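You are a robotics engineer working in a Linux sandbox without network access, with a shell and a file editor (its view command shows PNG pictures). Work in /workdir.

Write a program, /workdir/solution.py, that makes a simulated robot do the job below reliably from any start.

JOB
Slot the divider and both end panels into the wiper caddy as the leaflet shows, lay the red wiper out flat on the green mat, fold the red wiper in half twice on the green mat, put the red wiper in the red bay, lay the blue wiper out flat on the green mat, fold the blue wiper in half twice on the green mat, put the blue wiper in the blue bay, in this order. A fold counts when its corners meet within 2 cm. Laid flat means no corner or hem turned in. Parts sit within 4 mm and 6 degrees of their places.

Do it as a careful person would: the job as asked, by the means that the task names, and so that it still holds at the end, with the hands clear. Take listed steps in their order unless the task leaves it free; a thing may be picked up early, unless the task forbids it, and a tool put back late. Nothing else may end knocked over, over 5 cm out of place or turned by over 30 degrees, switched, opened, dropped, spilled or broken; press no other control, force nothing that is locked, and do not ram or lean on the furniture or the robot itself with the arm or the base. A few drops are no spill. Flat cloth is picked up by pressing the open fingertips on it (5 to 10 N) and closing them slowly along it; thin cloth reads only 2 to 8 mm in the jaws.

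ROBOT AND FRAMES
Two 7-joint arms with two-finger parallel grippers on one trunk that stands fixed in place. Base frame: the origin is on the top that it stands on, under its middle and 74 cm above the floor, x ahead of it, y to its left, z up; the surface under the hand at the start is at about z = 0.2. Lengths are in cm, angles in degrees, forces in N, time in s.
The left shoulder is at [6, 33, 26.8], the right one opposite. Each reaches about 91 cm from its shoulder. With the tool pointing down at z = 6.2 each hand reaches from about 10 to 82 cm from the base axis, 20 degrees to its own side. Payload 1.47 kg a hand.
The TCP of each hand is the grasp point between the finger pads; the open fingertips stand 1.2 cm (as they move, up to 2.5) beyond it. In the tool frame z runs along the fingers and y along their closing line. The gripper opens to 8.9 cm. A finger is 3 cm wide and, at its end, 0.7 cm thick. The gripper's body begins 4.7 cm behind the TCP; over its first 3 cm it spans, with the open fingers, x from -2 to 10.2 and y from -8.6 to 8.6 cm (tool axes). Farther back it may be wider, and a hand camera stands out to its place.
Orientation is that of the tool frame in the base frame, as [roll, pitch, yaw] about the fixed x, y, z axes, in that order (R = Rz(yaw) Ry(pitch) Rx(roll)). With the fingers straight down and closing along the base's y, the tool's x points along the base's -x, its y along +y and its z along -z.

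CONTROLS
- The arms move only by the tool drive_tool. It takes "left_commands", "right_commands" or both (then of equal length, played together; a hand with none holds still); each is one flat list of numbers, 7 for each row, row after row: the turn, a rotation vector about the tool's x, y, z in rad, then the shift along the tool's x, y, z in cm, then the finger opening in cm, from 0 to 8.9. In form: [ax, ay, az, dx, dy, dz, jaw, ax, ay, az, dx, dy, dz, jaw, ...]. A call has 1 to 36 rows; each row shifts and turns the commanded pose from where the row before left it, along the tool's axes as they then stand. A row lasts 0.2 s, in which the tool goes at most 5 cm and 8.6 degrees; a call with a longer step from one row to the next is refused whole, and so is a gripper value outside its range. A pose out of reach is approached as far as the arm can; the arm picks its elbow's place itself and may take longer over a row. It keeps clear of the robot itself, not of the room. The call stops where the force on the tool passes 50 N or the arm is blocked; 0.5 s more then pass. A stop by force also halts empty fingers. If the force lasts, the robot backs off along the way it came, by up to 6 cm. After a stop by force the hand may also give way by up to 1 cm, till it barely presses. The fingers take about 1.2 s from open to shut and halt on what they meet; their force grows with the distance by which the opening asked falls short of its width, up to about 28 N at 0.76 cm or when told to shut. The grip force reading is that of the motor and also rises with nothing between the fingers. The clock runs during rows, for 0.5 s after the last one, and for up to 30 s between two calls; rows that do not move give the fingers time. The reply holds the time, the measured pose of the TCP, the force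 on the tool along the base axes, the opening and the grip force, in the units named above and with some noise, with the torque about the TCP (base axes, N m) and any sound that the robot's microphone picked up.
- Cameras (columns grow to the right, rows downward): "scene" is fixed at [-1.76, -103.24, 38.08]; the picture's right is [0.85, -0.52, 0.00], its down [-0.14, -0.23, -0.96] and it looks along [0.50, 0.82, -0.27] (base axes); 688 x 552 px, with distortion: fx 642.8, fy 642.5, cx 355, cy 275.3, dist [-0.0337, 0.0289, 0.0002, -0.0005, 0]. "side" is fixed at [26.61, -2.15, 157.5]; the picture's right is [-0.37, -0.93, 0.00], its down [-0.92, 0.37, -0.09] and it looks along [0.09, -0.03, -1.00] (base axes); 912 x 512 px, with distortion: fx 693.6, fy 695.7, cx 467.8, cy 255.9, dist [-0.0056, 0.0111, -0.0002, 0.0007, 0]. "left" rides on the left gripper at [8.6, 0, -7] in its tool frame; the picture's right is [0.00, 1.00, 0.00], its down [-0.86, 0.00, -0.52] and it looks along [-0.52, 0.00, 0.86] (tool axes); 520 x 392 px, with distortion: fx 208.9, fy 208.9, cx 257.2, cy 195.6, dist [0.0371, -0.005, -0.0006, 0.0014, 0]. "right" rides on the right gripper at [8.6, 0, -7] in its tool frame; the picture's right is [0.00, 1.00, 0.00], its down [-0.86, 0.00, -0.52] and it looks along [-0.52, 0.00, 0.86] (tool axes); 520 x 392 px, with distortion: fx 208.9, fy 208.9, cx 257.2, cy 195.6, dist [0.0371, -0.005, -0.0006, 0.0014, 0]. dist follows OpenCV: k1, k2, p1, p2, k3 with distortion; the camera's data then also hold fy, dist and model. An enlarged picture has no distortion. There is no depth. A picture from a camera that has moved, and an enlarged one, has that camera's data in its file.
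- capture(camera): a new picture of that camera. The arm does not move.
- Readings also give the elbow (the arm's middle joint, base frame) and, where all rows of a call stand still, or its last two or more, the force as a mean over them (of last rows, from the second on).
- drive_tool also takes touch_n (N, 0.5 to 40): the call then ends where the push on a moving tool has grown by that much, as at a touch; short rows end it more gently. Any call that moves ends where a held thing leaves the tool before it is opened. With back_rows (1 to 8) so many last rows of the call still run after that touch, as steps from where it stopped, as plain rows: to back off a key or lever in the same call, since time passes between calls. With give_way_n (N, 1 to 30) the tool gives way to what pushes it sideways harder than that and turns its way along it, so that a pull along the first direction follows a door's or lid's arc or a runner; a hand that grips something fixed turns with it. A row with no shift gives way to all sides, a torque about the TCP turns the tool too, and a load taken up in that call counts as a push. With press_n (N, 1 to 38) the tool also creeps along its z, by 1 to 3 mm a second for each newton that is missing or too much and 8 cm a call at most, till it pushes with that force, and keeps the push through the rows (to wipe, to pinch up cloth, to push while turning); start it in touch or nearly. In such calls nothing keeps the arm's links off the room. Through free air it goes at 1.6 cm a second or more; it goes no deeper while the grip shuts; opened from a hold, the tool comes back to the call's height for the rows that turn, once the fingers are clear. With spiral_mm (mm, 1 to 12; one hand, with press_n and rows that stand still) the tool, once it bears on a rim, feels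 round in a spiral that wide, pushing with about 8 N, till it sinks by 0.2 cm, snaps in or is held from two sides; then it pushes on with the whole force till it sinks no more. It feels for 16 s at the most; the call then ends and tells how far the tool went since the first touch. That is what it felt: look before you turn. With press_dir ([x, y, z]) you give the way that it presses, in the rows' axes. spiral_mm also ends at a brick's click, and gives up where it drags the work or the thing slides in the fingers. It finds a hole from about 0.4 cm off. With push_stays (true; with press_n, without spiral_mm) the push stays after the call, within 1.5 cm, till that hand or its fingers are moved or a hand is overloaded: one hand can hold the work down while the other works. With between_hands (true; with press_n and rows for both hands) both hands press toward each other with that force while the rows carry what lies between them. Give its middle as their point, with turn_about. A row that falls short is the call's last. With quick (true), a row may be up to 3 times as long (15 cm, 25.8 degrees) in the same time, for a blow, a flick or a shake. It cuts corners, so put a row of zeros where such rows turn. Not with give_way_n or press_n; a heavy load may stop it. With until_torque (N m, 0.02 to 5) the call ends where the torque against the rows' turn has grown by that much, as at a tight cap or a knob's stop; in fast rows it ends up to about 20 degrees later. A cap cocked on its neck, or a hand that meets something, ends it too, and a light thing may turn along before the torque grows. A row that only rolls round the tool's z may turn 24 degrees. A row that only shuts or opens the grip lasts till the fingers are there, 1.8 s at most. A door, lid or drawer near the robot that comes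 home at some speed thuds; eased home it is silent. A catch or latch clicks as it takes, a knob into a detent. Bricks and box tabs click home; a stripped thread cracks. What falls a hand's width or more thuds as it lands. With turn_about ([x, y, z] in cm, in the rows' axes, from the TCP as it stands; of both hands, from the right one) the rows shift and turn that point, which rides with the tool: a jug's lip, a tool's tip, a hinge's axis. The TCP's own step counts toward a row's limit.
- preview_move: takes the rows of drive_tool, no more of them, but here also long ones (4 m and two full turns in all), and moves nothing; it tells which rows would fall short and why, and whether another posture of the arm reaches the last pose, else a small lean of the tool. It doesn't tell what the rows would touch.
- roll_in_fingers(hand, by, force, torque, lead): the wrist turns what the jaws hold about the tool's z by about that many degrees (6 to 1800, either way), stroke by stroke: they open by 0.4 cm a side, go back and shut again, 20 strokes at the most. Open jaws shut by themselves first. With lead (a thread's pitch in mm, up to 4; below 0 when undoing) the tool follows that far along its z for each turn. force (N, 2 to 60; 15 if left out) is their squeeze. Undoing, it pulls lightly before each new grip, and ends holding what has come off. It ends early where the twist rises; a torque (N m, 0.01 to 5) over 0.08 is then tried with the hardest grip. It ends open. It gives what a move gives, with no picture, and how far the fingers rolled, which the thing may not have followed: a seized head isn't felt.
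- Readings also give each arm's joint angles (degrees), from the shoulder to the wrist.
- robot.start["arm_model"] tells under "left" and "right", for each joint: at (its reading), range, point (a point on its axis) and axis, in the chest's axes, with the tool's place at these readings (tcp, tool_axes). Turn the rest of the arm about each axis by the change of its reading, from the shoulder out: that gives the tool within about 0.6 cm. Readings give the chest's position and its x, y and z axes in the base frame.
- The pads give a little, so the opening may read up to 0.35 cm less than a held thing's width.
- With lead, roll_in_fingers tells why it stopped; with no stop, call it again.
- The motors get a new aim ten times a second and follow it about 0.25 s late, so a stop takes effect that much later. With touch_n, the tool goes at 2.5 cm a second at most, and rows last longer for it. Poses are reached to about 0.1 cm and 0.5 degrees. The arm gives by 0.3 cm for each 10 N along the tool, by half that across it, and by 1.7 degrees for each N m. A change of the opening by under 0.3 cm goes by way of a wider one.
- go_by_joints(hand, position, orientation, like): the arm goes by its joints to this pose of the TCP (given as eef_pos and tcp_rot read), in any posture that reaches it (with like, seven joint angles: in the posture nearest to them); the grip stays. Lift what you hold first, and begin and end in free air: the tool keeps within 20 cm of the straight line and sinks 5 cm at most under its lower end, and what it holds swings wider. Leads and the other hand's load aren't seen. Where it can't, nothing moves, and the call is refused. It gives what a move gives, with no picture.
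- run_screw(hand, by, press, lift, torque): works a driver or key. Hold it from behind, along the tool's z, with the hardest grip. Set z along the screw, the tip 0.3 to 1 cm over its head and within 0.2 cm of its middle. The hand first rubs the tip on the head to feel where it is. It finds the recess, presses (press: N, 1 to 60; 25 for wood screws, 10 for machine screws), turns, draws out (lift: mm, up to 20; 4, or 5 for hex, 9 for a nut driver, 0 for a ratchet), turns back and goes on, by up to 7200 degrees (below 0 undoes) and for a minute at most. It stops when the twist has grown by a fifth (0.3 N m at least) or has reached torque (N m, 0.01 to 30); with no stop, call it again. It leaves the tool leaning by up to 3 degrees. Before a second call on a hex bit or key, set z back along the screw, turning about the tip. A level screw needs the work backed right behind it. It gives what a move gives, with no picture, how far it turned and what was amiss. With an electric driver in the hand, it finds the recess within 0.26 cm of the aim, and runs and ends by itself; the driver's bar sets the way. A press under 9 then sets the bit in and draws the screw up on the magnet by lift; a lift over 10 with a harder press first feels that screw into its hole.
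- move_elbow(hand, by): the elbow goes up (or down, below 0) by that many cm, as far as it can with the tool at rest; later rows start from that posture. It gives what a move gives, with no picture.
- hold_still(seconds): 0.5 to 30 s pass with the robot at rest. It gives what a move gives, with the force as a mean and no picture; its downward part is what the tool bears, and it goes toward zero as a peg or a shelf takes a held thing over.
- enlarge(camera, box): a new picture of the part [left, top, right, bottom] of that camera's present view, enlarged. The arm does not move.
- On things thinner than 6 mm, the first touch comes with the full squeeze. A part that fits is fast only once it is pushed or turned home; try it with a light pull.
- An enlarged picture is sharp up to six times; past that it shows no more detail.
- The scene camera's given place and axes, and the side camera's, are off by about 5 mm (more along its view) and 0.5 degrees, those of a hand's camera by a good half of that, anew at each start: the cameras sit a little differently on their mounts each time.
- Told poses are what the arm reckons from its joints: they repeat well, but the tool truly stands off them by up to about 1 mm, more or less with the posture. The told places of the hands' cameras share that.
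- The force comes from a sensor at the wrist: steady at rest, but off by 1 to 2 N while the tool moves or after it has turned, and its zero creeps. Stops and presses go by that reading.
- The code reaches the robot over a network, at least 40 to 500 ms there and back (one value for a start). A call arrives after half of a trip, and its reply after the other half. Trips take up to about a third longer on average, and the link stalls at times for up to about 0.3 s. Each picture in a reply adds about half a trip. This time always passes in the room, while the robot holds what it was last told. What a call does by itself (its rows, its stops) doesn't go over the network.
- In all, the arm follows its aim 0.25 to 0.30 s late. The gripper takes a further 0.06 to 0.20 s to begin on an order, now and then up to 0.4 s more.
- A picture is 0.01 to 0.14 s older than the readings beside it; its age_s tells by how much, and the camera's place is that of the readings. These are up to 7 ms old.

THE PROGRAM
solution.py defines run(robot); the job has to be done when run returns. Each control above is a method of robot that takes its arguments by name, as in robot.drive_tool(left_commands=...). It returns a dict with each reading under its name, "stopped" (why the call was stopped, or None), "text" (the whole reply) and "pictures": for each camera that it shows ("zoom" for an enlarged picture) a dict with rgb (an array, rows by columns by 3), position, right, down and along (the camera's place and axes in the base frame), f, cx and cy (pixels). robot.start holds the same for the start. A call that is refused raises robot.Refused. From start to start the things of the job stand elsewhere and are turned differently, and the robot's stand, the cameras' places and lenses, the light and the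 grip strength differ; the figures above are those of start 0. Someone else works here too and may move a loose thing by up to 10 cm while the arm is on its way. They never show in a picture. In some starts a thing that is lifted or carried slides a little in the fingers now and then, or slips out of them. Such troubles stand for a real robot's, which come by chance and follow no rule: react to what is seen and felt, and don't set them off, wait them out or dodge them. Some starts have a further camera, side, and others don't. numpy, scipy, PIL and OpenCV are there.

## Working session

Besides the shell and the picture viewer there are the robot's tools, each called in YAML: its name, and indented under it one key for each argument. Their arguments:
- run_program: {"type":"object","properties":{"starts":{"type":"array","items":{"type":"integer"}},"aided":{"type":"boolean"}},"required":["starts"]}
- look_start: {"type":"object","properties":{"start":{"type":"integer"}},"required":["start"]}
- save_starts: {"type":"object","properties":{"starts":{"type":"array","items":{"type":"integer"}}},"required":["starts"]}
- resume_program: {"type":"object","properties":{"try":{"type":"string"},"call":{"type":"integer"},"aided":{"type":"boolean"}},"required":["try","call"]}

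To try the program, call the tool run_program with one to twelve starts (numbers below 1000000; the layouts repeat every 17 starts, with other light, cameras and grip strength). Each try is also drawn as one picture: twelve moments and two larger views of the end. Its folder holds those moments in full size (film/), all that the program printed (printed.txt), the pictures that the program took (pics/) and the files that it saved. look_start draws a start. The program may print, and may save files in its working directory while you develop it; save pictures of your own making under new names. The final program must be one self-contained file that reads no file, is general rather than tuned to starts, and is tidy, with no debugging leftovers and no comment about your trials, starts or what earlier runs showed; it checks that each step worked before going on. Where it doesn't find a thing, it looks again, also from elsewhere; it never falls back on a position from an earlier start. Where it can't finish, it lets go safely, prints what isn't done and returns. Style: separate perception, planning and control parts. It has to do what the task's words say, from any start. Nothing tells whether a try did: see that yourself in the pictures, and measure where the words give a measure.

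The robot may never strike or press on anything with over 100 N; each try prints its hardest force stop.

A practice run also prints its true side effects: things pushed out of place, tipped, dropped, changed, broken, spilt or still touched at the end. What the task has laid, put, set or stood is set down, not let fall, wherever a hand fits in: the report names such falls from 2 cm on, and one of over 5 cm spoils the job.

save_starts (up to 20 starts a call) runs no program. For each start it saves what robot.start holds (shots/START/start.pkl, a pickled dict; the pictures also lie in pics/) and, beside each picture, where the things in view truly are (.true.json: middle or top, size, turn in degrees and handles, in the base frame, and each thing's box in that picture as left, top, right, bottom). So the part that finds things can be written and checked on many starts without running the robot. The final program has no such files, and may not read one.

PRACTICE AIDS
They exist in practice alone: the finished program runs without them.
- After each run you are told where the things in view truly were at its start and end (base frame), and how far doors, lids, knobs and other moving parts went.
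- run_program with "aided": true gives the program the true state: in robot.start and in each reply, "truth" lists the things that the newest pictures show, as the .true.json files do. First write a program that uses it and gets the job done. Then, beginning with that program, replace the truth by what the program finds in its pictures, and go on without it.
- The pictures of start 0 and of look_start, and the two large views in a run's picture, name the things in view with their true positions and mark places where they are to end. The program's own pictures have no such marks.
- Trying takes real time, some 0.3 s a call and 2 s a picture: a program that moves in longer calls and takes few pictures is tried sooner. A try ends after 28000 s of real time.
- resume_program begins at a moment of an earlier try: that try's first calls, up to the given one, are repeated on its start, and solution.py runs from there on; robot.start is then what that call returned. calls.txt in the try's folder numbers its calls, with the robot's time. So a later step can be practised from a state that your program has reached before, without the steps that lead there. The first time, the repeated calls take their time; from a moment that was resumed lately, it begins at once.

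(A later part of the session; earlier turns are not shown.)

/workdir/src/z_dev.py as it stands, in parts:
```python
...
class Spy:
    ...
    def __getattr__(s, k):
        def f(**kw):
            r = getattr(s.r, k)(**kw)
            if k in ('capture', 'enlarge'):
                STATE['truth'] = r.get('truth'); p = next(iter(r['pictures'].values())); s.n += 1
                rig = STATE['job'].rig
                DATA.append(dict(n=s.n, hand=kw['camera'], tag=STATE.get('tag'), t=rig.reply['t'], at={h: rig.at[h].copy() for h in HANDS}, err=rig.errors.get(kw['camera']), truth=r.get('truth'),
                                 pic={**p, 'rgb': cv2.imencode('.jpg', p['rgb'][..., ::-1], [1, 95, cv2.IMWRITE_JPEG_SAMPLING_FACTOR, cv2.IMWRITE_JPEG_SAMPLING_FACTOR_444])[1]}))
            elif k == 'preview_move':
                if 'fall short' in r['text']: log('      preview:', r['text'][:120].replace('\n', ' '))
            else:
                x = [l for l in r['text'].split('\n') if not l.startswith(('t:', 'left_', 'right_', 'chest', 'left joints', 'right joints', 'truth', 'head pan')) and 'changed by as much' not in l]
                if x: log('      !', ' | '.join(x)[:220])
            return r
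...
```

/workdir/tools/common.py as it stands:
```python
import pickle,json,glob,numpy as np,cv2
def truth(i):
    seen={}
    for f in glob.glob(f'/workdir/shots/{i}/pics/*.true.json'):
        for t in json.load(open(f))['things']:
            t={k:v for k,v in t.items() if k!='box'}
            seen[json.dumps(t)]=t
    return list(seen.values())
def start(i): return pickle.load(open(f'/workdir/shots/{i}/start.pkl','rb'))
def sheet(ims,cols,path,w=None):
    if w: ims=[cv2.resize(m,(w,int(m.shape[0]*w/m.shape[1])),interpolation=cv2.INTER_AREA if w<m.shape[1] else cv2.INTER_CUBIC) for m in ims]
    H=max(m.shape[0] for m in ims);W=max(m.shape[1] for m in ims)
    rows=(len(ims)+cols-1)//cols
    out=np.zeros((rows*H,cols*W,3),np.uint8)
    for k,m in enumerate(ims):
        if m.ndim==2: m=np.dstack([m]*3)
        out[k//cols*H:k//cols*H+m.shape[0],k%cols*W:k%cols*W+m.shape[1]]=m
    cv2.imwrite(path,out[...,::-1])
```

```bash
cd /workdir; python tools/dv.py 6 300 027_start4:see_wiper,hang; cat tools/dv.py
```

```text
22
import sys,glob,os; sys.path[:0]=['/workdir/tools','/tmp']
from common import *
import m
def load(d):
    D=pickle.load(open(d+'/data.pkl','rb'))
    for e in D: e['pic']['rgb']=cv2.imdecode(e['pic']['rgb'],1)[...,::-1].copy()
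    return D
def view(e): return m.View(e['pic'],e['hand'] if e['hand'] in m.HANDS else None,e['err'])
def dirs(p): return [p] if p.startswith('/') else sorted(glob.glob(f'/workdir/runs/{p}*'),key=lambda d:(os.path.basename(d)[:3],int(d.split('start')[-1])))
def draw(e,label):
    im=e['pic']['rgb'].copy(); v=view(e); T=e['truth'] or []; T=T['things'] if isinstance(T,dict) else T
    if e.get('outline') is not None and not os.environ.get('RAW'):
        for c in m.Outline(e['outline']).corners(): cv2.circle(im,tuple(int(a) for a in v.project(m.lift(c.point,.45))),7,(255,255,255),1)
    for t in T:
        if 'own_corners' in t and not os.environ.get('RAW'):
            for k,c in enumerate(t['own_corners']):
                p=tuple(int(a) for a in v.project(np.array(c))); cv2.circle(im,p,2,(255,255,0),-1); cv2.putText(im,str(k),(p[0]+4,p[1]),0,.45,(255,255,0),1)
    cv2.putText(im,f"{label}#{e['n']}{e['hand'][0]} {e['tag']}",(3,20),0,.7,(255,255,0),2); return im
if __name__=='__main__':
    # dv.py cols width run:selector ...   selector = tags or numbers, comma separated
    ims=[]
    for a in sys.argv[3:]:
        p,sel=a.split(':'); sel=sel.split(',')
        for d in dirs(p):
            if os.path.exists(d+'/data.pkl'): ims+=[draw(e,d.split('start')[-1][-6:]) for e in load(d) if str(e['n']) in sel or e['tag'] in sel or any('-' in s and int(s.split('-')[0])<=e['n']<=int(s.split('-')[1]) for s in sel)]
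    print(len(ims)); sheet(ims,int(sys.argv[1]),'/workdir/v/a.png',int(sys.argv[2]))
```

View /workdir/v/a.png

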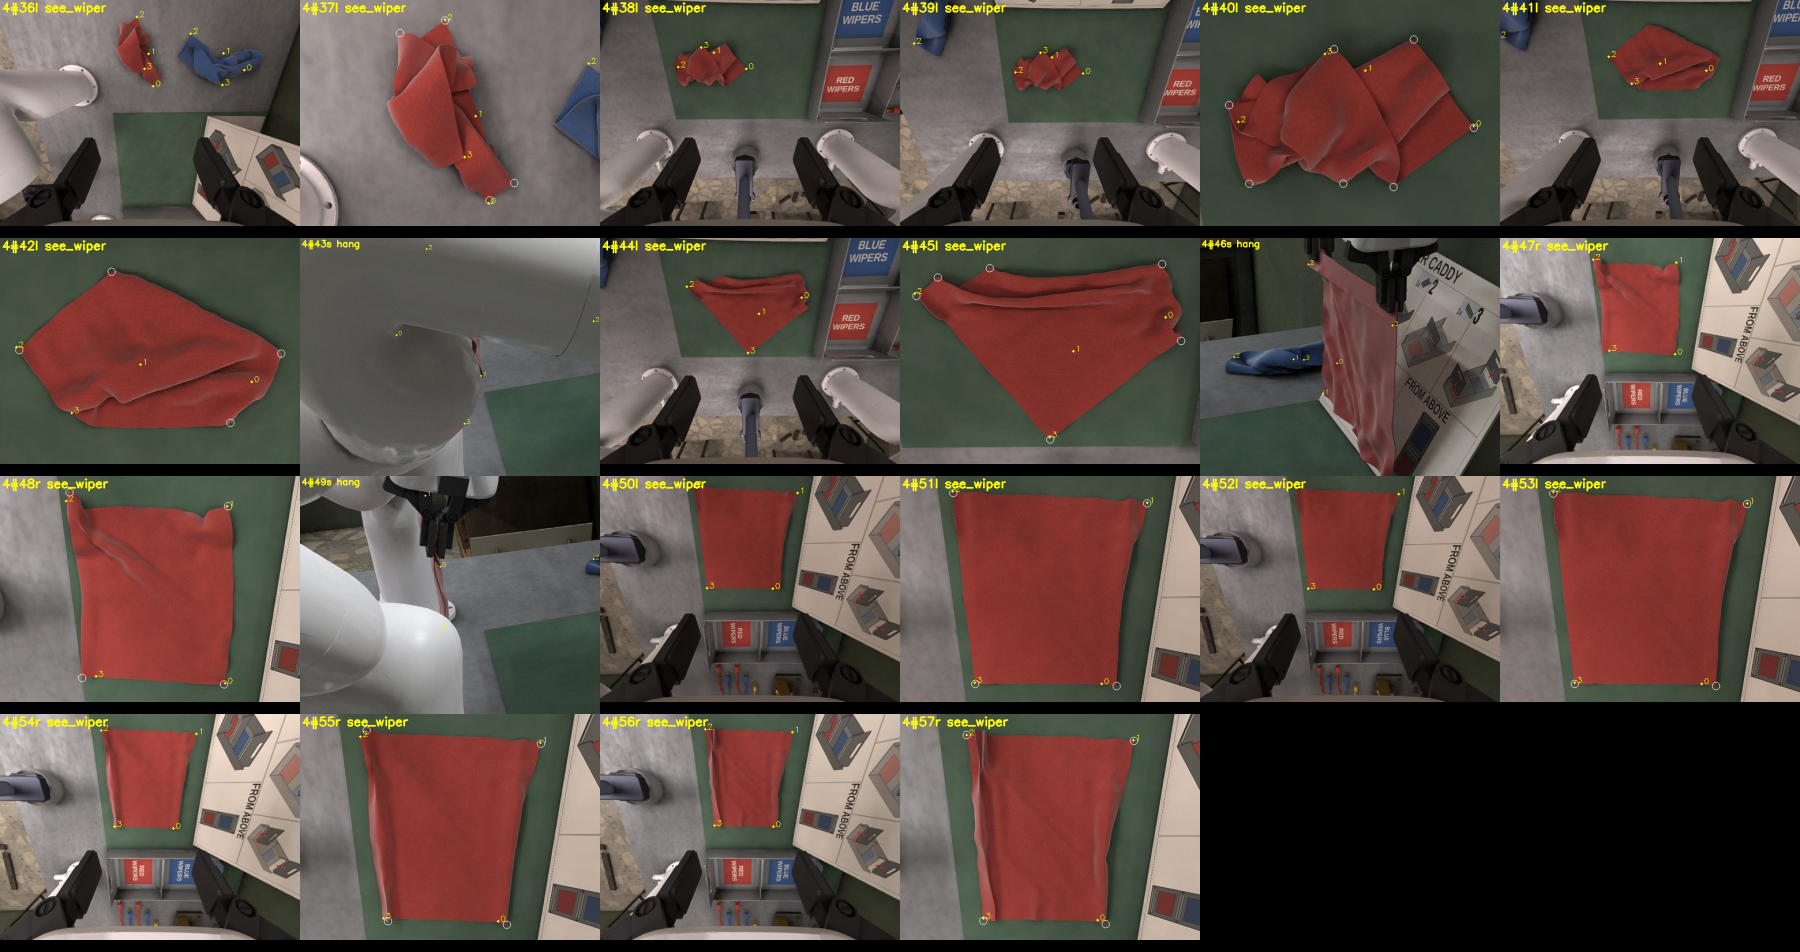

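```bash
cd /workdir; ls -la exp | awk '{print $5,$9}' | tr '\n' ' '; ls runs | cut -d_ -f1 | uniq -c | tr '\n' ' '; for f in exp/e[1-6].py; do echo "=== $f"; head -c 1500 $f; done
```

```text
  4096 . 4096 .. 1016 e1.py 1542 e10.py 2375 e11.py 889 e12.py 2296 e13.py 2958 e14.py 3706 e15.py 2322 e16.py 1382 e2.py 1633 e3.py 833 e4.py 1296 e5.py 1269 e6.py 1161 e7.py 1653 e8.py 1429 e9.py 136 f1.py 3560 f2.py 81 p1.py       1 002       1 003       1 004       1 005       1 006       6 007       1 008       1 009       1 010       1 011       1 012       1 013       1 014       1 015       1 016       1 017       1 018       1 019       1 020       1 021       1 022      12 025      12 026      12 027 === exp/e1.py
def run(robot):
    g=Rig(robot); print(type(robot.start['truth']))
    def pv(h,*ps):
        r=robot.preview_move(**{h+'_commands':to_rows([g.cmd[h]]+list(ps))}); print(h,ps[-1],{k:v for k,v in r.items() if k not in('truth','pictures')})
    for x in (26,22,19,17): pv('right',P(30,-31,20,-90,jaw=2),P(x,-31,18,-90,jaw=2),P(x,-31,8,-90,jaw=2))
    pv('left',P(30,0,25,90,jaw=2),P(18.7,-31,18,90,jaw=2),P(18.7,-31,8,90,jaw=2))
    pv('left',P(30,60,25,0),P(30,60,2,0))
    pv('left',P(50,-30,25,0),P(50,-30,2,0))
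    pv('left',P(41,-15,26,0))
    g.move(left=P(40,8,4,0,jaw=8.9)); g.show()
    for j in (8.9,6,4,2,0):
        g.move(left=g.rel('left',dz=.01,jaw=j),rows=5)
        g.move(left=g.rel('left',dz=-4),touch_n=3,speed=.3); g.show('touch %s'%j)
        g.move(left=g.rel('left',dz=-0.0),rows=3); g.show('  still')
        g.move(left=g.rel('left',dz=-0.3),rows=3); g.show('  -.3')
        g.move(left=g.rel('left',dz=-0.0),rows=3); g.show('  still')
        g.move(left=P(40,8,4,0,jaw=j)); g.show('  up')
=== exp/e2.py
import re
def run(robot):
    g=Rig(robot)
    def pv(h,*ps):
        r=robot.preview_move(**{h+'_commands':to_rows([g.cmd[h]]+list(ps))}); t=r['text']
        m=re.search(r'row \d+: (.*?); short by ([\d.]+) cm and ([\d.]+)',t)
        return 'ok' if 'every row' in t else (m.group(1)[-8:]+m.group(2)+'/'+m.group(3) if m else t)
    g.move(left=P(30,55,30,60,jaw=2),right=P(35,-33,25,-90,jaw=2))
    for y0 in (-31,-36):
      for yaw in (-90,-270):
        for off,tilt in ((0,0),(0,20),(0,35),(0,50),(4,0),(4,20),(4,35),(6.5,0),(6.5,20),(6.5,35),(0,-20),(0,-35),(0,-50),(-4,-20),(-4,-35),(-6.5,0),(-6.5,-20),(-6.5,-35)):
            y=y0+off
            print('R',y0,yaw,off,tilt,pv('right',P(35,-33,25,yaw*.5,jaw=2),P(35,y,16,yaw,-tilt,jaw=2),P(18.7,y,14,yaw,-tilt,jaw=2),P(18.7,y,7,yaw,-tilt,jaw=2)))
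    g.move(right=P(30,-60,30,-90,jaw=2)); g.move(right=P(10,-70,30,-120,jaw=2)); g.move(left=P(35,10,25,60,jaw=2))
    for y0 in (-31,-36):
      for yaw in (90,):
        for off,tilt in ((0,0),(0,20),(0,35),(4,0),(4,20),(4,35),(6.5,0),(6.5,20),(6.5,35)):
            y=y0+off
            print('L',y0,yaw,off,tilt,pv('left',P(35,-10,25,yaw,jaw=2),P(35,y,16,yaw,-tilt,jaw=2),P(18.7,y,14,yaw,-tilt,jaw=2),P(18.7,y,7,yaw,-tilt,jaw=2)))
    for j in (8.9,2.5,0):
        g.move(left=P(35,10,25,0,jaw=j),rows=7); g.cap('scene'); robot.enlarge(camera='scene',box=[180,40,400,220])
=== exp/e3.py
def run(robot):
    g=Rig(robot); T=robot.start['truth']
    cad=[t for t in T if t['name']=='wiper caddy'][0]['centre']
    div=[t for t in T if t['name']=='caddy divider']; ends=sorted([t for t in T if t['name']=='caddy end panel'],key=lambda t:-t['centre'][0])
    h='right'
    g.move(left=P(30,45,35,60))
    for yaw in (-30,-90,-180,-270):
        g.move(right=pitched(cad[0],cad[1],22,yaw,15),rows=3); g.move(right=g.rel(h),rows=1); g.cap(h); robot.enlarge(camera=h,box=[110,30,410,256])
    for t,dx,pyaw in ((div[0],0,-90),(ends[0],17.8,-270),(ends[1],-17.8,-90)):
        c=t['centre']; H=t['size'][2]; top=t['foot_top_z'][1]
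        az=np.degrees(np.arctan2(c[1]+33,c[0]-6))
        yaw=az-180+(t['yaw']-az+180+90)%180-90
        gz=top-(0.3 if H<6 else 2.0)
        g.move(right=P(c[0],c[1],22,yaw,jaw=3)); g.move(right=P(c[0],c[1],top+12,yaw,jaw=3),rows=3); g.cap(h)
        g.move(right=P(c[0],c[1],top+4,yaw,jaw=3),rows=3); g.cap(h)
        g.move(right=P(c[0],c[1],gz,yaw,jaw=3),speed=2);
        g.move(right=g.rel(h,jaw=0)); g.show('grip')
        g.move(right=g.rel(h,dz=10),speed=3); g.show('lift'); g.cap(h); print(g.thing(t['name']))
        z=gz-t['foot_top_z'][0]+0.6
        g.move(right=[P(cad[0]+dx,cad[1],z+10,pyaw,jaw=0),P(cad[0]+dx,cad[1],z+6,pyaw,jaw=0)],speed=3); g.move(right=g.rel(h)); g.cap(h); robot.enlarge(camera=h,box=[170,0,350,135]); print(g.thing(t['name']))
        g.move(right=g.rel(h,dz=-7),speed=.4,touch_n=8); g.show('down, want %.2f'%z)
        g.move=== exp/e4.py
def run(robot):
    g=Rig(robot); C=cloth(g)
    g.move(left=P(32,19.5,15,45,jaw=4))
    pinch(g,{'left':(32.2,19.2,45)})
    g.cap('left'); zoom(g,'scene',[32,19,2],10)
    g.move(left=g.rel('left',dz=6),speed=2); g.show('lift');g.cap('left'); zoom(g,'scene',[32,19,6],10); cloth(g)
    g.move(left=g.rel('left',dz=40),speed=3); g.move(left=P(38,0,48,90,jaw=0),speed=2); g.show('up'); cloth(g,cam='scene'); zoom(g,'scene',[38,0,28],30)
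    g.move(left=P(38,0,48,180,jaw=0)); cloth(g,cam='scene'); zoom(g,'scene',[38,0,28],30)
    g.move(left=P(36,-22,42,90,jaw=0),speed=2)
    g.move(left=[P(36,-20,34,90,jaw=0),P(36,15,5,90,jaw=0),P(36,20,3.5,90,jaw=0)],speed=2); cloth(g); zoom(g,'scene',[36,0,2],25)
    g.move(left=g.rel('left',jaw=5)); g.move(left=g.rel('left',dz=10)); g.move(left=pitched(36,5,25,90,20)); cloth(g,cam='left')
=== exp/e5.py
def run(robot):
    g=Rig(robot); D=[]
    def rec(h,box=None,tag=''):
        r=robot.capture(camera=h) if box is None else robot.enlarge(camera=h,box=box)
        p=r['pictures'][h if box is None else 'zoom']
        D.append(dict(tag=tag,hand=h,pic=p,pos=g.r[h+'_eef_pos'],rot=g.r[h+'_tcp_rot'],truth=r['truth'])); return r['truth']
    g.move(left=pitched(36,28,36,20,20),right=pitched(36,-28,36,-20,20)); g.move(left=g.rel('left'))
    T=rec('left',tag='scan')+rec('right',tag='scan')
    cad=[t for t in T if t['name']=='wiper caddy'][0]['centre']; cx,cy=cad[:2]
    g.move(right=pitched(cx+2,cy,22,-25,20),left=pitched(cx-2,cy+62,30,45,20)); g.move(left=g.rel('left')); rec('right',[110,40,410,266],'caddy'); rec('left',tag='heaps')
    g.move(right=pitched(cx,cy,22,-115,20)); g.move(right=g.rel('right')); rec('right',[110,40,410,266],'caddy')
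    g.move(right=pitched(cx-4,cy,24,-205,15)); g.move(right=g.rel('right')); rec('right',[110,40,410,266],'caddy')
    g.move(right=pitched(cx-6,cy+22,30,-90,20)); g.move(right=g.rel('right')); rec('right',tag='panels'); rec('right',[80,0,440,271],'panels')
    g.move(right=pitched(cx-10,cy+32,30,-10,20)); g.move(right=g.rel('right')); rec('right',tag='panels'); rec('right',[80,0,440,271],'panels')
    pickle.dump(D,open('data.pkl','wb'))
=== exp/e6.py
def both(g,f,**k): g.move(left=f(1),right=f(-1),**k)
def run(robot):
    g=Rig(robot); C=cloth(g); Y={1:270,-1:-270}
    A,B=C[0][:2],C[3][:2]; u=(A-B)/np.linalg.norm(A-B); n=np.array([-u[1],u[0]]); ang=np.degrees(np.arctan2(u[1],u[0]))
    a=A-2.5*u+1.5*n; b=B+2.0*u+2.4*n
    g.move(left=P(*a,15,ang+180,jaw=3),right=P(35,-25,25,-150,jaw=3)); g.move(right=P(*b,15,ang-360,jaw=3))
    pinch(g,{'left':(*a,ang+180),'right':(*b,ang-360)})
    g.move(left=g.rel('left',dz=5),right=g.rel('right',dz=5),speed=2); g.show('lift')
    d=np.linalg.norm(a-b)/2
    both(g,lambda s:P(48,-3+s*d,30,Y[s],jaw=0),speed=2.5); g.show('up'); cloth(g,cam='scene'); zoom(g,'scene',[46,-3,18],22)
    g.move(left=g.rel('left',dy=2),right=g.rel('right',dy=-2),speed=.3,touch_n=3); g.show('stretch'); cloth(g,cam='scene')
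    d=(g.cmd['left'][1]-g.cmd['right'][1])/2-.2
    path=[(51,26),(45,21),(30,6),(27,3.2)]
    both(g,lambda s:[P(x,-3+s*d,z,Y[s],jaw=0) for x,z in path],speed=2); g.show('laid'); cloth(g); zoom(g,'scene',[35,-3,2],20)
    g.move(left=g.rel('left',jaw=3.5),right=g.rel('right',jaw=3.5)); g.move(left=g.rel('left',dz=10),right=g.rel('right',dz=10)); cloth(g); zoom(g,'scene',[35,-3,2],20)
    g.move(left=P(30,30,25,200),right=pitched(35,-8,25,-270,20)); g.cap('right')
```

```bash
cd /workdir; for f in exp/e7.py exp/e8.py exp/e9.py exp/e10.py exp/e11.py exp/e12.py; do echo "=== $f"; cat $f; done; for r in 008 009 010 011 012 013 014; do ls runs/${r}*/ | tr '\n' ' '; echo; done
```

```text
=== exp/e7.py
def run(robot):
    g=Rig(robot); h='right'; g.move(left=P(30,35,30,90))
    # (opening, inset of centre from edge, roll, mode)
    for w,ins,roll,mode in ((4,3,0,'press'),(3,2.4,0,'press'),(3,2.4,0,'fast'),(4,0.5,4,'press'),(4,0.5,0,'press'),(6,0.5,0,'press'),(6,0,3,'fast'),(3,0,6,'press'),(4,1.7,0,'press'),(8.9,1,0,'press')):
        C=cloth(g); A,B=C[0][:2],C[3][:2]; u=(A-B)/np.linalg.norm(A-B); n=np.array([-u[1],u[0]]); ang=np.degrees(np.arctan2(u[1],u[0]))
        b=B+2.2*u+ins*n; yaw=ang-360; t=-u*roll
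        print('TRIAL',w,ins,roll,mode)
        if g.cmd[h][2]>20: g.move(right=P(*b,15,yaw,jaw=w))
        g.move(right=P(*b,3.6,yaw,*t,jaw=w),rows=4)
        g.move(right=g.rel(h,dz=-3),touch_n=3,speed=.5); t0=g.r['t']
        k=int(w/.4) if mode=='press' else 1
        g.move(right=g.rel(h),rows=2,press_n=7); g.show(' pressed')
        g.move(right=g.rel(h,jaw=0,dz=-.01),rows=k,press_n=7); g.show(' shut')
        zoom(g,'scene',[*b,2],5)
        g.move(right=g.rel(h,dz=3),speed=1.5); g.show(' lift'); zoom(g,'scene',[*b,3],5)
        g.move(right=g.rel(h,dz=-2.7),speed=1.5); g.move(right=g.rel(h,jaw=w)); g.move(right=g.rel(h,dz=4,dy=-6))
=== exp/e8.py
def run(robot):
    g=Rig(robot); C=cloth(g)[:,:2]; Y={'left':270,'right':-270}
    un=lambda v:v/np.linalg.norm(v)
    # near edge 0-3 onto far edge 1-2
    e=un(C[0]-C[3]); m=un(C[1]+C[2]-C[0]-C[3])
    src={'left':C[0]-2.5*e+2.4*m,'right':C[3]+2.5*e+2.4*m}; dst={'left':C[1]-2.5*e-3.6*m,'right':C[2]+2.5*e-3.6*m}
    g.move(**{h:P(*src[h],15,Y[h],jaw=3) for h in Y})
    pinch(g,{h:(*src[h],Y[h]) for h in Y})
    ts=np.linspace(0,np.pi,9)[1:]
    g.move(**{h:[P(*(src[h]+(dst[h]-src[h])*(1-np.cos(t))/2),3.0+.6*t/np.pi+8*np.sin(t),Y[h],jaw=0) for t in ts] for h in Y},speed=2)
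    g.show('over'); cloth(g); zoom(g,'scene',[40,-3,2],20)
    g.move(**{h:g.rel(h,jaw=3) for h in Y}); g.move(**{h:g.rel(h,dz=10) for h in Y}); C=cloth(g)[:,:2]; zoom(g,'scene',[40,-3,2],18)
    g.move(left=P(30,30,25,200),right=pitched(38,-10,22,-270,20)); g.cap('right')
    # second fold, right end onto left end
    e=un(C[0]+C[1]-C[2]-C[3]); m=np.array([e[1],-e[0]]); R=(C[2]+C[3])/2; L=(C[0]+C[1])/2
    s=R-5*m+2.9*e; d=L-5*m-4.2*e; yaw=np.degrees(np.arctan2(m[1],m[0]))-0
    g.move(right=P(*s,15,yaw-0,jaw=4))
    pinch(g,{'right':(*s,yaw)},w=4,z0=4.5,zc=3.1); zoom(g,'scene',[*s,2],10)
    g.move(right=[P(*(s+(d-s)*(1-np.cos(t))/2),3.2+1.0*t/np.pi+8*np.sin(t),yaw,jaw=0) for t in ts[:3]],speed=2); cloth(g); zoom(g,'scene',[42,-3,4],16)
    g.move(right=[P(*(s+(d-s)*(1-np.cos(t))/2),3.2+1.0*t/np.pi+8*np.sin(t),yaw,jaw=0) for t in ts[3:]],speed=2); cloth(g); zoom(g,'scene',[42,3,2],14)
    g.move(right=g.rel('right',jaw=4)); g.move(right=g.rel('right',dz=10)); cloth(g); zoom(g,'scene',[42,3,2],14)
    g.move(right=pitched(42,2,18,-10,20)); g.cap('right')
=== exp/e9.py
def run(robot):
    g=Rig(robot); C=cloth(g)[:,:2]; Y={'left':270,'right':-270}
    un=lambda v:v/np.linalg.norm(v)
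    e=un(C[0]-C[3])
    src={'left':(C[0]+C[1])/2-3*e,'right':(C[3]+C[2])/2+3*e}
    g.move(**{h:P(*src[h],15,Y[h],jaw=3) for h in Y})
    pinch(g,{h:(*src[h],Y[h]) for h in Y})
    g.move(**{h:g.rel(h,dz=16) for h in Y},speed=2); cloth(g); zoom(g,'scene',[40,-3,9],18)
    g.move(**{h:[P(x,src[h][1],z,Y[h],jaw=0) for x,z in ((46,18),(45,15.5),(40,11),(33,5),(31,3.4))] for h in Y},speed=1.5)
    g.show('over'); cloth(g); zoom(g,'scene',[40,-3,2],18)
    g.move(**{h:g.rel(h,jaw=3) for h in Y}); g.move(**{h:g.rel(h,dz=10) for h in Y}); C=cloth(g)[:,:2]; zoom(g,'scene',[40,-3,2],18)
    g.move(left=P(30,30,25,200),right=pitched(38,-10,22,-270,20)); g.cap('right')
    h='right'; g.move(right=P(38,-3,12,-180))
    for w,F,k in ((4,7,8),(4,14,1),(7,7,1),(7,12,10),(4,25,1)):
        C=cloth(g)[:,:2]; b=C.mean(0)-[5.5,0]; print('TRIAL',w,F,k)
        g.move(right=P(*b,6,-180,jaw=w),rows=4)
        g.move(right=g.rel(h,dz=-4.5),touch_n=3,speed=.5)
        g.move(right=g.rel(h),rows=3,press_n=F); g.show(' pressed')
        g.move(right=g.rel(h,jaw=0,dz=-.01),rows=k,press_n=F); g.show(' shut')
        g.move(right=g.rel(h,dz=4),speed=1.5); g.show(' lift'); zoom(g,'scene',[*b,3],14); g.cap('right')
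        g.move(right=g.rel(h,dz=-3.5),speed=1.5); g.move(right=g.rel(h,jaw=w)); g.move(right=g.rel(h,dz=4))
=== exp/e10.py
def run(robot):
    g=Rig(robot); C=cloth(g)[:,:2]; Y={'left':270,'right':-270}
    un=lambda v:v/np.linalg.norm(v)
    e=un(C[0]-C[3]); m=un(C[1]+C[2]-C[0]-C[3])
    src={'left':C[0]-2.3*e,'right':C[3]+2.3*e}; dst={'left':C[1]-2.3*e-1.8*m,'right':C[2]+2.3*e-2.3*m}
    g.move(**{h:P(*src[h],15,Y[h],jaw=3) for h in Y})
    sweep(g,{h:(src[h],m,Y[h]) for h in Y}); zoom(g,'scene',[*src['right'],2],5)
    src={h:g.cmd[h][:2].copy() for h in Y}
    ts=np.linspace(0,np.pi,9)[1:]
    f=lambda ts:{h:[P(*(src[h]+(dst[h]-src[h])*(1-np.cos(t))/2),3.0+.7*t/np.pi+9*np.sin(t),Y[h],jaw=0) for t in ts] for h in Y}
    g.move(**f(ts[:3]),speed=2); g.show('mid'); zoom(g,'scene',[32,-8,6],12); g.move(**f(ts[3:]),speed=2)
    g.show('over'); cloth(g); zoom(g,'scene',[44,-10,2],10)
    g.move(**{h:g.rel(h,jaw=3) for h in Y}); g.move(**{h:g.rel(h,dz=10) for h in Y}); C=cloth(g)[:,:2]; zoom(g,'scene',[40,-3,2],18)
    g.move(left=P(30,30,25,200),right=pitched(38,-10,22,-270,20)); g.cap('right')
    h='right'; g.move(right=P(40,-14,12,-360))
    for kw in (dict(),dict(w=5,depth=3.3,r0=5,r1=10),dict(r0=8,r1=12)):
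        C=cloth(g)[:,:2]; e=un(C[0]+C[1]-C[2]-C[3]); m=np.array([e[1],-e[0]]); b=(C[2]+C[3])/2-5*m; print('TRIAL',kw)
        sweep(g,{h:(b,e,-360+np.degrees(np.arctan2(m[1],m[0])))},**kw); zoom(g,'scene',[*b,2],8)
        g.move(right=g.rel(h,dz=4,dy=1),speed=1.5); g.show(' lift'); zoom(g,'scene',[*b,3],10); cloth(g)
        g.move(right=g.rel(h,dz=-3.5,dy=-1.5),speed=1.5); g.move(right=g.rel(h,jaw=4)); g.move(right=g.rel(h,dz=4))
=== exp/e11.py
def run(robot):
    g=Rig(robot); C=cloth(g)[:,:2]; Y={'left':270,'right':-270}; S={'left':1,'right':-1}
    un=lambda v:v/np.linalg.norm(v)
    e=un(C[0]-C[3]); m=un(C[1]+C[2]-C[0]-C[3])
    src={'left':C[0]-2.0*e+2.4*m,'right':C[3]+2.0*e+2.4*m}
    g.move(**{h:P(*src[h],15,Y[h],jaw=3) for h in Y})
    pinch(g,{h:(*src[h],Y[h]) for h in Y})
    d=np.linalg.norm(src['left']-src['right'])/2; yc=-3
    path=lambda pts:{h:[P(x,yc+S[h]*d,z,Y[h],jaw=0) for x,z in pts] for h in Y}
    g.move(**path([(30,12),(33,24),(30,30),(22,30)]),speed=2.5)
    g.move(left=g.rel('left',dy=2),right=g.rel('right',dy=-2),speed=.3,touch_n=2); g.show('stretch'); cloth(g,cam='scene'); zoom(g,'scene',[24,-3,16],20)
    d=(g.cmd['left'][1]-g.cmd['right'][1])/2-.2
    g.move(**path([(22,27.5),(26,25),(31,23),(42,12.5)]),speed=1.5); C=cloth(g)[:,:2]; zoom(g,'scene',[35,-3,6],18)
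    e=un(C[1]-C[2]); m=np.array([e[1],-e[0]]); mid=(C[1]+C[2])/2+2.4*m; yaw=np.degrees(np.arctan2(m[1],m[0]))
    g.move(**{h:[P(*(mid+S[h]*d*e+a*m),z,Y[h]+yaw,jaw=0) for a,z in ((7,12),(2.5,8),(0,4.5),(0,3.2))] for h in Y},speed=1.5); g.show('over'); cloth(g); zoom(g,'scene',[33,-8,2],13)
    g.move(**{h:g.rel(h,jaw=3) for h in Y},rows=3); g.move(**{h:g.rel(h,dz=10) for h in Y}); C=cloth(g)[:,:2]; zoom(g,'scene',[35,-3,2],16)
    g.move(left=P(30,30,25,200),right=pitched(33,-10,22,-270,20)); g.cap('right')
    # second fold
    g.move(right=P(35,-35,25,-180)); h='left'
    e=un(C[0]+C[1]-C[2]-C[3]); m=np.array([e[1],-e[0]]); b=(C[0]+C[1])/2+6.3*m; yaw=180+np.degrees(np.arctan2(m[1],m[0]))
    g.move(left=P(*b,12,yaw,jaw=5)); sweep(g,{h:(b,-e,yaw)},w=5,depth=3.3,r0=5,r1=10)
    g.move(left=g.rel(h,dz=4,dy=-1),speed=1.5); g.show('lift'); cloth(g); g.cap(h); x0=b[0]
    g.move(left=[P(x0,y,z,180,jaw=0) for y,z in ((2,15),(2,26),(5,31),(14,31))],speed=2.5); cloth(g,cam='scene'); zoom(g,'scene',[x0,14,16],20)
    g.move(left=[P(x0,y,z,180,jaw=0) for y,z in ((14,28.5),(10,26),(5,24),(-6,13.5))],speed=1.5); C=cloth(g)[:,:2]; zoom(g,'scene',[x0,0,6],14)
    t=(C[2]+C[3])/2+[6.3,-1.8]
    g.move(left=[P(t[0],t[1]-a,z,180,jaw=0) for a,z in ((7,13),(2.5,9),(0,5.5),(0,3.8))],speed=1.5); g.show('over'); cloth(g); zoom(g,'scene',[x0,2,2],12)
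    g.move(left=g.rel(h,jaw=4.5),rows=3); g.move(left=g.rel(h,dz=10)); cloth(g); zoom(g,'scene',[x0,2,2],12)
    g.move(left=pitched(x0+2,4,18,180,20)); g.cap(h)
=== exp/e12.py
def run(robot):
    g=Rig(robot); un=lambda v:v/np.linalg.norm(v); h='right'
    g.move(right=P(30,-15,14,-180))
    for kw in (dict(),dict(w=4.5,s=1.5,back=1.5),dict(w=5,s=0,back=0,gap=1,r0=2.5,r1=2.5,r2=6),dict(w=7,s=2.5,back=2.5,r1=2,r2=3)):
        C=cloth(g)[:,:2]; e=un(C[0]+C[1]-C[2]-C[3]); m=np.array([e[1],-e[0]]); b=(C[2]+C[3])/2+6*m; print('TRIAL',kw)
        yaw=-180+np.degrees(np.arctan2(m[1],m[0]))
        c=stagger(g,{h:(b,e,yaw)},look=lambda:(g.cap(h),robot.enlarge(camera=h,box=[150,130,370,296])),**kw)
        g.move(right=edge_pose(b,e,yaw,c+1.5,9,0,0),speed=1.5); g.show(' lift'); zoom(g,'scene',[*b,4],10); cloth(g)
        g.move(right=edge_pose(b,e,yaw,c,3.3,0,0),speed=1.5); g.move(right=g.rel(h),rows=3,press_n=4)
        g.move(right=edge_pose(b,e,yaw,c-2,g.cmd[h][2],2,4),rows=8,press_n=4); g.move(right=g.rel(h,dz=8)); zoom(g,'scene',[*b,2],10)
    cloth(g)
calls.txt film film.png log.txt pics printed.txt solution.py 
calls.txt film film.png log.txt pics printed.txt solution.py 
calls.txt film film.png log.txt pics printed.txt solution.py 
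calls.txt film film.png log.txt pics printed.txt solution.py 
calls.txt film film.png log.txt pics printed.txt solution.py 
calls.txt film film.png log.txt pics printed.txt solution.py 
calls.txt film film.png log.txt pics printed.txt solution.py 
```

```bash
cd /workdir; sed -i "s/'truth', 'head pan'))/'truth', 'head pan', 'stops so far'))/" src/z_dev.py; for s in 0 2 7 9; do echo == $s; grep -E "VARIANT|see_wiper|TRUE \[\[|plan_spread|TROUBLE|slide|draw_out" runs/027_start$s/log.txt | grep -v "peek" | sed -n '/VARIANT/,$p' | sed -e 's/open False flat False//; s/whole True//; s/stopped in //' | cut -c1-150; done
```

```text
== 0
 236.3 VARIANT red (4.0, 3.0) 2.0 V1 (-13.0, 23.0)
 240.3   see_wiper #25 l cover 0.237 dent 3.9 size [9.1, 16.1] short 12.6  mat False 
         TRUE [[33.6, 17.7, 0.1], [29.2, 27.1, 0.1], [24.3, 36.8, 0.1], [23.5, 18.6, 0.6]] open 0.24 top 4.9 sides [10.4, 10.9, 18.2, 10.2] max 21.2
 240.3 > draw_out red
 274.3   see_wiper #27 l cover 0.425 dent 9.3 size [5.0, 32.0] short 12.9  mat True 
         TRUE [[33.2, -24.9, 0.4], [37.2, -8.4, 0.3], [39.7, 7.8, 0.6], [28.2, -2.0, 0.3]] open 0.43 top 3.3 sides [17.0, 16.4, 15.1, 23.4] max 33.3
 274.3   plan_spread [39.8, 7.9] [33.6, -26.6] off 0.1 1.8 ang 86 91 lean 15 land -20.8 end 1.2 w [4.6, 4.6] yaws [182.2, -205.5]
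 290.2   TROUBLE in check_pinch row 3 (left hand): the held thing left the tool; the commanded pose is now the measured one
 290.2   TROUBLE in spread row 3 (left hand): the held thing left the tool; the commanded pose is now the measured one
 301.0   see_wiper #29 l cover 0.427 dent 9.7 size [5.5, 30.3] short 11.5  mat True 
         TRUE [[32.4, -25.7, 0.3], [36.4, -9.6, 0.3], [40.1, 6.1, 0.9], [27.0, -4.2, 0.3]] open 0.43 top 3.1 sides [16.6, 16.1, 16.7, 22.2] max 32.7
 301.0   plan_spread [39.9, 6.2] [32.7, -27.8] off 0.2 2.1 ang 96 90 lean 15 land -20.8 end 1.2 w [4.6, 4.6] yaws [174.8, -196.2]
 310.4   TROUBLE in check_pinch row 3 (left hand): the held thing left the tool; the commanded pose is now the measured one
 310.4   TROUBLE in spread row 3 (left hand): the held thing left the tool; the commanded pose is now the measured one
 326.0   see_wiper #31 l cover 0.430 dent 9.3 size [5.9, 30.1] short 11.1  mat True 
         TRUE [[32.6, -25.0, 1.0], [36.4, -9.6, 0.3], [40.1, 5.3, 0.6], [26.8, -4.9, 0.3]] open 0.43 top 2.8 sides [15.9, 15.4, 16.8, 20.9] max 31.2
 326.0   plan_spread [39.8, 5.2] [32.2, -27.1] off 0.3 2.1 ang 104 130 lean 15 land -20.8 end 1.2 w [4.6, 4.6] yaws [174.3, -210.1]
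 366.7   see_wiper #35 l cover 0.297 dent 2.5 size [23.2, 6.8] short 12.4  mat False 
         TRUE [[38.9, -24.9, 1.0], [22.5, -22.6, 0.3], [20.9, -24.6, 0.1], [21.5, -25.5, 0.3]] open 0.3 top 4.2 sides [16.6, 2.6, 1.1, 17.4] max 18.0
 366.7   plan_spread [16.8, -20.9] [43.6, -24.6] off 5.5 4.7 ang 121 92 NONE
 366.7 > draw_out red
 376.4   TROUBLE in draw_out a pose was out of reach
 380.3   see_wiper #37 r cover 0.297 dent 2.4 size [23.3, 6.8] short 12.5  mat False 
         TRUE [[38.9, -24.9, 1.0], [22.5, -22.6, 0.3], [20.9, -24.6, 0.1], [21.5, -25.5, 0.3]] open 0.3 top 4.2 sides [16.6, 2.6, 1.1, 17.4] max 18.0
 380.3   plan_spread [17.1, -20.9] [43.7, -24.5] off 5.3 4.8 ang 120 97 NONE
 380.3 > draw_out red
 413.9   see_wiper #40 r cover 0.311 dent 2.8 size [6.2, 26.3] short 12.1  mat True 
         TRUE [[31.1, -12.4, 0.8], [31.6, 4.2, 0.6], [31.9, 10.6, 0.3], [33.3, 7.3, 0.3]] open 0.32 top 3.8 sides [16.6, 6.4, 3.6, 19.8] max 23.0
 413.9   plan_spread [35.0, -15.0] [40.6, 11.5] off 4.7 8.5 ang 120 124 lean 15 land -20.8 end 1.2 w [4.6, 4.6] yaws [137.1, -151.2]
 453.8   see_wiper #43 l cover 0.303 dent 2.7 size [5.7, 27.3] short 12.4  mat True 
         TRUE [[39.9, -19.6, 2.0], [33.5, -1.8, 1.6], [33.7, 6.3, 0.9], [32.9, 0.9, 0.3]] open 0.31 top 3.1 sides [18.9, 8.1, 5.5, 21.7] max 26.7
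 453.8 > draw_out red
 489.5   TROUBLE in flatten the red wiper does not come to lie flat
 495.6   see_wiper #46 r cover 0.274 dent 2.7 size [6.8, 25.0] short 12.0  mat True 
         TRUE [[29.4, -12.4, 0.8], [32.9, 1.1, 0.3], [33.3, 10.9, 0.3], [34.0, 7.9, 0.3]] open 0.28 top 3.6 sides [14.0, 9.8, 3.1, 20.8] max 23.6
== 2
 562.0 VARIANT red (3.4, 3.2) 2.0 V3 (-13.0, 23.0)
 570.3   see_wiper #46 l cover 0.222 dent 3.7 size [10.3, 14.3] short 11.6  mat False 
         TRUE [[26.5, 47.4, 0.1], [28.6, 57.8, 0.1], [28.3, 65.0, 0.1], [19.0, 51.0, 1.1]] open 0.22 top 6.9 sides [10.6, 7.2, 16.8, 8.4] max 17.7
 570.3 > draw_out red
 601.0   see_wiper #48 l cover 0.449 dent 9.9 size [5.9, 31.4] short 11.1  mat True 
         TRUE [[37.1, 0.8, 0.3], [33.1, 18.6, 0.3], [39.7, 33.2, 0.6], [27.1, 23.0, 0.3]] open 0.46 top 3.1 sides [18.2, 16.0, 16.2, 24.3] max 32.5
 601.0   plan_spread [39.6, 33.2] [37.6, -1.6] off 0.1 2.5 ang 86 51 lean 15 land -20.8 end 1.2 w [4.6, 4.6] yaws [187.5, -145.4]
 616.0   TROUBLE in check_pinch row 3 (left hand): the held thing left the tool; the commanded pose is now the measured one
 616.0   TROUBLE in spread row 3 (left hand): the held thing left the tool; the commanded pose is now the measured one
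 634.0   see_wiper #50 l cover 0.430 dent 9.9 size [4.8, 32.7] short 12.0  mat True 
         TRUE [[36.9, -0.9, 0.4], [33.3, 17.5, 0.3], [39.8, 32.6, 0.6], [27.6, 20.9, 0.3]] open 0.44 top 3.3 sides [18.7, 16.4, 16.9, 23.7] max 33.6
 634.0   plan_spread [39.9, 32.4] [37.5, -2.3] off 0.2 1.5 ang 96 68 lean 15 land -20.8 end 1.2 w [4.6, 4.6] yaws [184.9, 26.9]
 650.6   TROUBLE in check_pinch row 3 (left hand): the held thing left the tool; the commanded pose is now the measured one
 650.6   TROUBLE in spread row 3 (left hand): the held thing left the tool; the commanded pose is now the measured one
 664.9   see_wiper #52 l cover 0.417 dent 9.5 size [4.4, 32.2] short 12.4  mat True 
         TRUE [[35.6, -1.0, 0.7], [33.1, 16.3, 0.3], [40.0, 31.6, 0.6], [27.7, 18.8, 0.3]] open 0.42 top 3.2 sides [17.5, 16.8, 17.8, 21.3] max 32.9
 664.9   plan_spread [40.0, 31.5] [34.1, -1.8] off 0.1 1.7 ang 97 101 lean 15 land -20.8 end 1.2 w [4.6, 4.6] yaws [185.9, -223.7]
 679.3   TROUBLE in check_pinch row 3 (left hand): the held thing left the tool; the commanded pose is now the measured one
 679.3   TROUBLE in spread row 3 (left hand): the held thing left the tool; the commanded pose is now the measured one
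 692.7   see_wiper #54 l cover 0.412 dent 9.9 size [5.2, 31.0] short 11.4  mat True 
         TRUE [[36.6, -2.4, 0.8], [33.1, 16.3, 0.3], [40.7, 30.6, 0.6], [27.4, 18.9, 0.3]] open 0.43 top 2.7 sides [19.0, 16.2, 17.7, 23.2] max 33.3
 692.7   plan_spread [40.6, 30.6] [37.6, -2.7] off 0.1 1.1 ang 101 90 lean 15 land -20.8 end 1.2 w [4.6, 4.6] yaws [180.2, 24.3]
 710.5   TROUBLE in check_pinch row 3 (left hand): the held thing left the tool; the commanded pose is now the measured one
 710.5   TROUBLE in spread row 3 (left hand): the held thing left the tool; the commanded pose is now the measured one
 723.9   see_wiper #56 l cover 0.411 dent 10.1 size [4.1, 31.3] short 12.5  mat True 
         TRUE [[35.0, -1.9, 0.3], [33.0, 15.6, 0.3], [41.1, 29.8, 0.6], [27.6, 17.5, 0.3]] open 0.42 top 2.9 sides [17.6, 16.4, 18.3, 20.8] max 32.3
 723.9   plan_spread [41.1, 29.7] [36.2, -2.9] off 0.1 1.5 ang 96 104 lean 15 land -20.8 end 1.2 w [4.6, 4.6] yaws [179.4, -173.1]
 735.1   TROUBLE in check_pinch row 3 (left hand): the held thing left the tool; the commanded pose is now the measured one
 735.1   TROUBLE in spread row 3 (left hand): the held thing left the tool; the commanded pose is now the measured one
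 748.8   see_wiper #58 l cover 0.398 dent 9.5 size [4.2, 30.1] short 12.2  mat True 
         TRUE [[35.0, -1.9, 0.3], [32.9, 15.0, 0.3], [41.3, 28.8, 0.6], [27.5, 16.1, 0.3]] open 0.41 top 3.6 sides [17.0, 16.2, 18.8, 19.5] max 31.3
 748.8   plan_spread [41.3, 28.7] [35.9, -2.4] off 0.1 1.1 ang 100 128 lean 15 land -20.8 end 1.2 w [4.6, 4.6] yaws [176.7, -177.9]
 760.2   TROUBLE in check_pinch row 3 (left hand): the held thing left the tool; the commanded pose is now the measured one
 760.2   TROUBLE in spread row 3 (left hand): the held thing left the tool; the commanded pose is now the measured one
 772.1   see_wiper #60 r cover 0.395 dent 9.5 size [5.1, 28.6] short 11.5  mat True 
         TRUE [[34.6, -0.7, 0.3], [33.0, 14.4, 0.3], [41.5, 27.9, 0.5], [27.6, 15.2, 0.3]] open 0.41 top 3.7 sides [15.2, 16.0, 18.8, 17.4] max 29.4
 772.1 > draw_out red
 807.6   TROUBLE in flatten the red wiper does not come to lie flat
 811.6   see_wiper #62 l cover 0.390 dent 10.0 size [5.0, 28.0] short 11.3  mat True 
         TRUE [[34.6, -0.7, 0.3], [33.0, 14.4, 0.3], [41.4, 27.6, 0.6], [27.7, 15.4, 0.3]] open 0.4 top 3.5 sides [15.2, 15.6, 18.3, 17.5] max 29.1
== 7
 343.4 VARIANT red (4.4, 2.8) 2.0 V4 (-7.0, 23.0)
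 351.5   see_wiper #34 l cover 0.245 dent 4.0 size [10.2, 15.3] short 11.8  mat False 
         TRUE [[25.9, 7.4, 0.1], [23.4, 17.1, 0.2], [16.8, 25.7, 0.1], [17.6, 7.4, 0.9]] open 0.25 top 6.8 sides [10.0, 10.8, 18.3, 8.3] max 20.4
 351.5 > draw_out red
 378.5   TROUBLE in draw_out a pose was out of reach
 392.5   see_wiper #37 l cover 0.292 dent 4.5 size [5.4, 29.7] short 11.4  mat True 
         TRUE [[32.4, -33.0, 0.3], [28.7, -18.3, 0.4], [33.7, -5.8, 0.8], [28.0, -13.8, 0.3]] open 0.29 top 4.8 sides [15.2, 13.5, 9.8, 19.7] max 27.2
 392.5 > draw_out red
 430.8   see_wiper #39 r cover 0.438 dent 3.4 size [11.7, 23.4] short 9.3  mat True 
         TRUE [[32.3, -30.2, 0.3], [31.0, -22.7, 0.7], [36.3, -2.5, 0.5], [29.0, -12.3, 0.3]] open 0.43 top 3.4 sides [7.6, 20.9, 12.2, 18.2] max 28.0
 430.8   plan_spread [32.2, -30.3] [39.1, -2.0] off 0.1 2.9 ang 93 112 lean 15 land -17.8 end 1.2 w [4.6, 4.6] yaws [111.1, -189.2]
 473.9   see_wiper #42 r cover 0.419 dent 4.3 size [12.5, 23.3] short 9.6  mat True 
         TRUE [[36.4, -34.4, 1.1], [21.7, -19.3, 1.0], [35.1, -5.0, 0.4], [25.0, -13.2, 1.7]] open 0.42 top 3.1 sides [21.1, 19.6, 13.1, 24.1] max 29.
 473.9 > draw_out red
 510.4   see_wiper #45 r cover 0.363 dent 5.2 size [18.3, 14.9] short 9.5  mat True 
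         TRUE [[46.4, -21.2, 0.5], [32.0, -33.9, 0.3], [25.8, -13.7, 0.3], [26.2, -31.7, 0.7]] open 0.37 top 4.8 sides [19.2, 21.1, 18.0, 22.8] max 22
 510.4 > draw_out red
 544.3   see_wiper #48 r cover 0.325 dent 7.5 size [5.2, 28.0] short 11.8  mat True 
         TRUE [[41.8, -26.0, 1.1], [35.5, -17.4, 1.4], [32.5, 0.4, 0.3], [30.8, -16.1, 4.8]] open 0.33 top 4.8 sides [10.7, 18.1, 17.2, 15.3] max 28.0
 544.3   plan_spread [41.5, -26.3] [30.2, 1.7] off 0.4 2.6 ang 120 114 lean 28 land -15.2 end 1.2 w [4.6, 4.6] yaws [215.3, -176.8]
 587.0   see_wiper #51 l cover 0.398 dent 7.4 size [5.8, 29.3] short 11.5  mat True 
         TRUE [[36.9, -32.1, 0.7], [27.8, -17.8, 0.3], [40.2, -2.4, 0.3], [26.6, -16.0, 1.5]] open 0.4 top 3.4 sides [17.0, 19.8, 19.3, 19.1] max 29.9
 587.0 > draw_out red
 630.1   see_wiper #54 r cover 0.356 dent 3.3 size [13.7, 15.2] short 11.2  mat True 
         TRUE [[27.0, -21.7, 1.1], [27.4, -4.9, 0.3], [39.4, -14.6, 0.3], [27.9, -0.1, 0.5]] open 0.35 top 5.1 sides [16.8, 15.4, 18.5, 21.6] max 21.6
 630.1 > draw_out red
 658.5   TROUBLE in flatten the red wiper does not come to lie flat
 662.5   see_wiper #56 r cover 0.544 dent 6.3 size [6.0, 31.2] short 11.7  mat True 
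         TRUE [[33.6, -34.2, 0.8], [38.4, -16.8, 0.3], [33.8, -1.0, 0.3], [28.0, -17.8, 0.3]] open 0.54 top 3.4 sides [18.1, 16.5, 17.8, 17.3] max 33.
== 9
 248.1 VARIANT red (3.4, 3.2) 2.0 V1 (-13.0, 23.0)
 253.9   see_wiper #23 r cover 0.183 dent 5.5 size [4.6, 17.2] short 13.5  mat False 
         TRUE [[30.1, 11.8, 0.1], [27.6, 23.7, 0.1], [23.3, 30.2, 0.1], [25.2, 15.1, 0.7]] open 0.18 top 7.0 sides [12.2, 7.8, 15.2, 5.9] max 19.6
 253.9 > draw_out red
 287.5   see_wiper #25 r cover 0.379 dent 3.5 size [9.6, 27.2] short 11.4  mat True 
         TRUE [[31.4, -37.7, 0.3], [32.0, -18.2, 0.3], [38.2, -3.7, 0.3], [28.1, -16.3, 0.3]] open 0.39 top 3.7 sides [19.5, 15.8, 16.1, 21.7] max 34.
 287.5   plan_spread [38.0, -3.7] [31.0, -37.6] off 0.2 0.5 ang 87 115 lean 15 land -17.8 end 1.2 w [4.6, 4.6] yaws [164.5, -198.1]
 312.9   TROUBLE in tauten row 8 (left hand): the held thing left the tool; the commanded pose is now the measured one
 312.9   TROUBLE in spread row 8 (left hand): the held thing left the tool; the commanded pose is now the measured one
 345.1   see_wiper #28 l cover 0.166 dent 1.9 size [11.3, 10.8] short 13.0  mat True 
         TRUE [[32.3, -13.9, 3.0], [34.4, -15.4, 0.6], [24.0, -10.0, 0.3], [22.2, -9.0, 0.4]] open 0.17 top 6.2 sides [3.5, 11.7, 2.1, 11.5] max 13.8
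 345.1 > draw_out red
 390.2   see_wiper #31 r cover 0.273 dent 5.3 size [7.3, 23.2] short 11.0  mat True 
         TRUE [[36.0, -34.7, 3.6], [37.0, -35.2, 0.7], [30.3, -13.7, 0.3], [21.0, -25.3, 0.5]] open 0.27 top 4.7 sides [3.1, 22.5, 14.9, 18.0] max 22.
 390.2 > draw_out red
 425.0   see_wiper #33 r cover 0.340 dent 5.7 size [2.8, 31.6] short 12.6  mat True 
         TRUE [[33.0, -32.7, 0.3], [35.1, -23.7, 0.9], [32.3, 0.1, 0.3], [27.7, -21.8, 0.4]] open 0.35 top 4.5 sides [9.3, 24.0, 22.4, 12.1] max 32.8
 425.0   plan_spread [32.4, -32.6] [32.4, 0.0] off 0.6 0.1 ang 103 74 lean 15 land -17.8 end 1.2 w [4.6, 4.6] yaws [-26.2, -169.5]
 472.4   see_wiper #36 r cover 0.374 dent 11.7 size [3.4, 33.1] short 13.1  mat True 
         TRUE [[34.8, -34.7, 0.4], [23.0, -18.5, 0.9], [39.1, 0.3, 0.3], [23.4, -17.4, 0.8]] open 0.38 top 3.6 sides [20.0, 24.8, 23.7, 20.7] max 35.3
 472.4   plan_spread [22.7, -18.5] [39.1, 0.3] off 0.3 0.0 ang 92 83 lean 28 land -17.8 end 1.2 w [4.6, 4.6] yaws [152.8, -264.0]
 520.0   see_wiper #39 l cover 0.741 dent 1.2 size [20.9, 26.4] short 3.9  mat True 
         TRUE [[19.5, -31.8, 0.5], [16.9, -5.8, 0.8], [34.3, -2.4, 0.4], [33.7, -28.1, 0.4]] open 0.74 top 1.8 sides [26.1, 17.7, 25.7, 14.7] max 32.9
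 520.0   plan_spread [16.6, -5.6] [19.5, -31.8] off 0.3 0.0 ang 88 112 lean 0 land 14.8 end -9.1 w [3.4, 3.4] yaws [276.3, -263.7]
 526.7   TROUBLE in spread a pose was out of reach
 536.8   see_wiper #41 r cover 0.738 dent 1.1 size [21.1, 26.4] short 4.0  mat True 
         TRUE [[19.5, -31.8, 0.5], [16.9, -5.8, 0.8], [34.3, -2.4, 0.4], [33.7, -28.1, 0.4]] open 0.74 top 1.8 sides [26.1, 17.7, 25.7, 14.7] max 32.9
 536.8   plan_spread [16.6, -5.7] [19.5, -31.8] off 0.3 0.0 ang 87 110 lean 0 land 14.8 end -9.1 w [3.4, 3.4] yaws [276.3, -263.7]
 544.0   TROUBLE in spread a pose was out of reach
 546.4   TROUBLE in flatten the red wiper does not come to lie flat
 554.0   see_wiper #43 r cover 0.739 dent 1.1 size [21.1, 26.4] short 4.0  mat True 
         TRUE [[19.5, -31.8, 0.5], [16.9, -5.8, 0.8], [34.3, -2.4, 0.4], [33.7, -28.1, 0.4]] open 0.74 top 1.8 sides [26.1, 17.7, 25.7, 14.7] max 32.9
```

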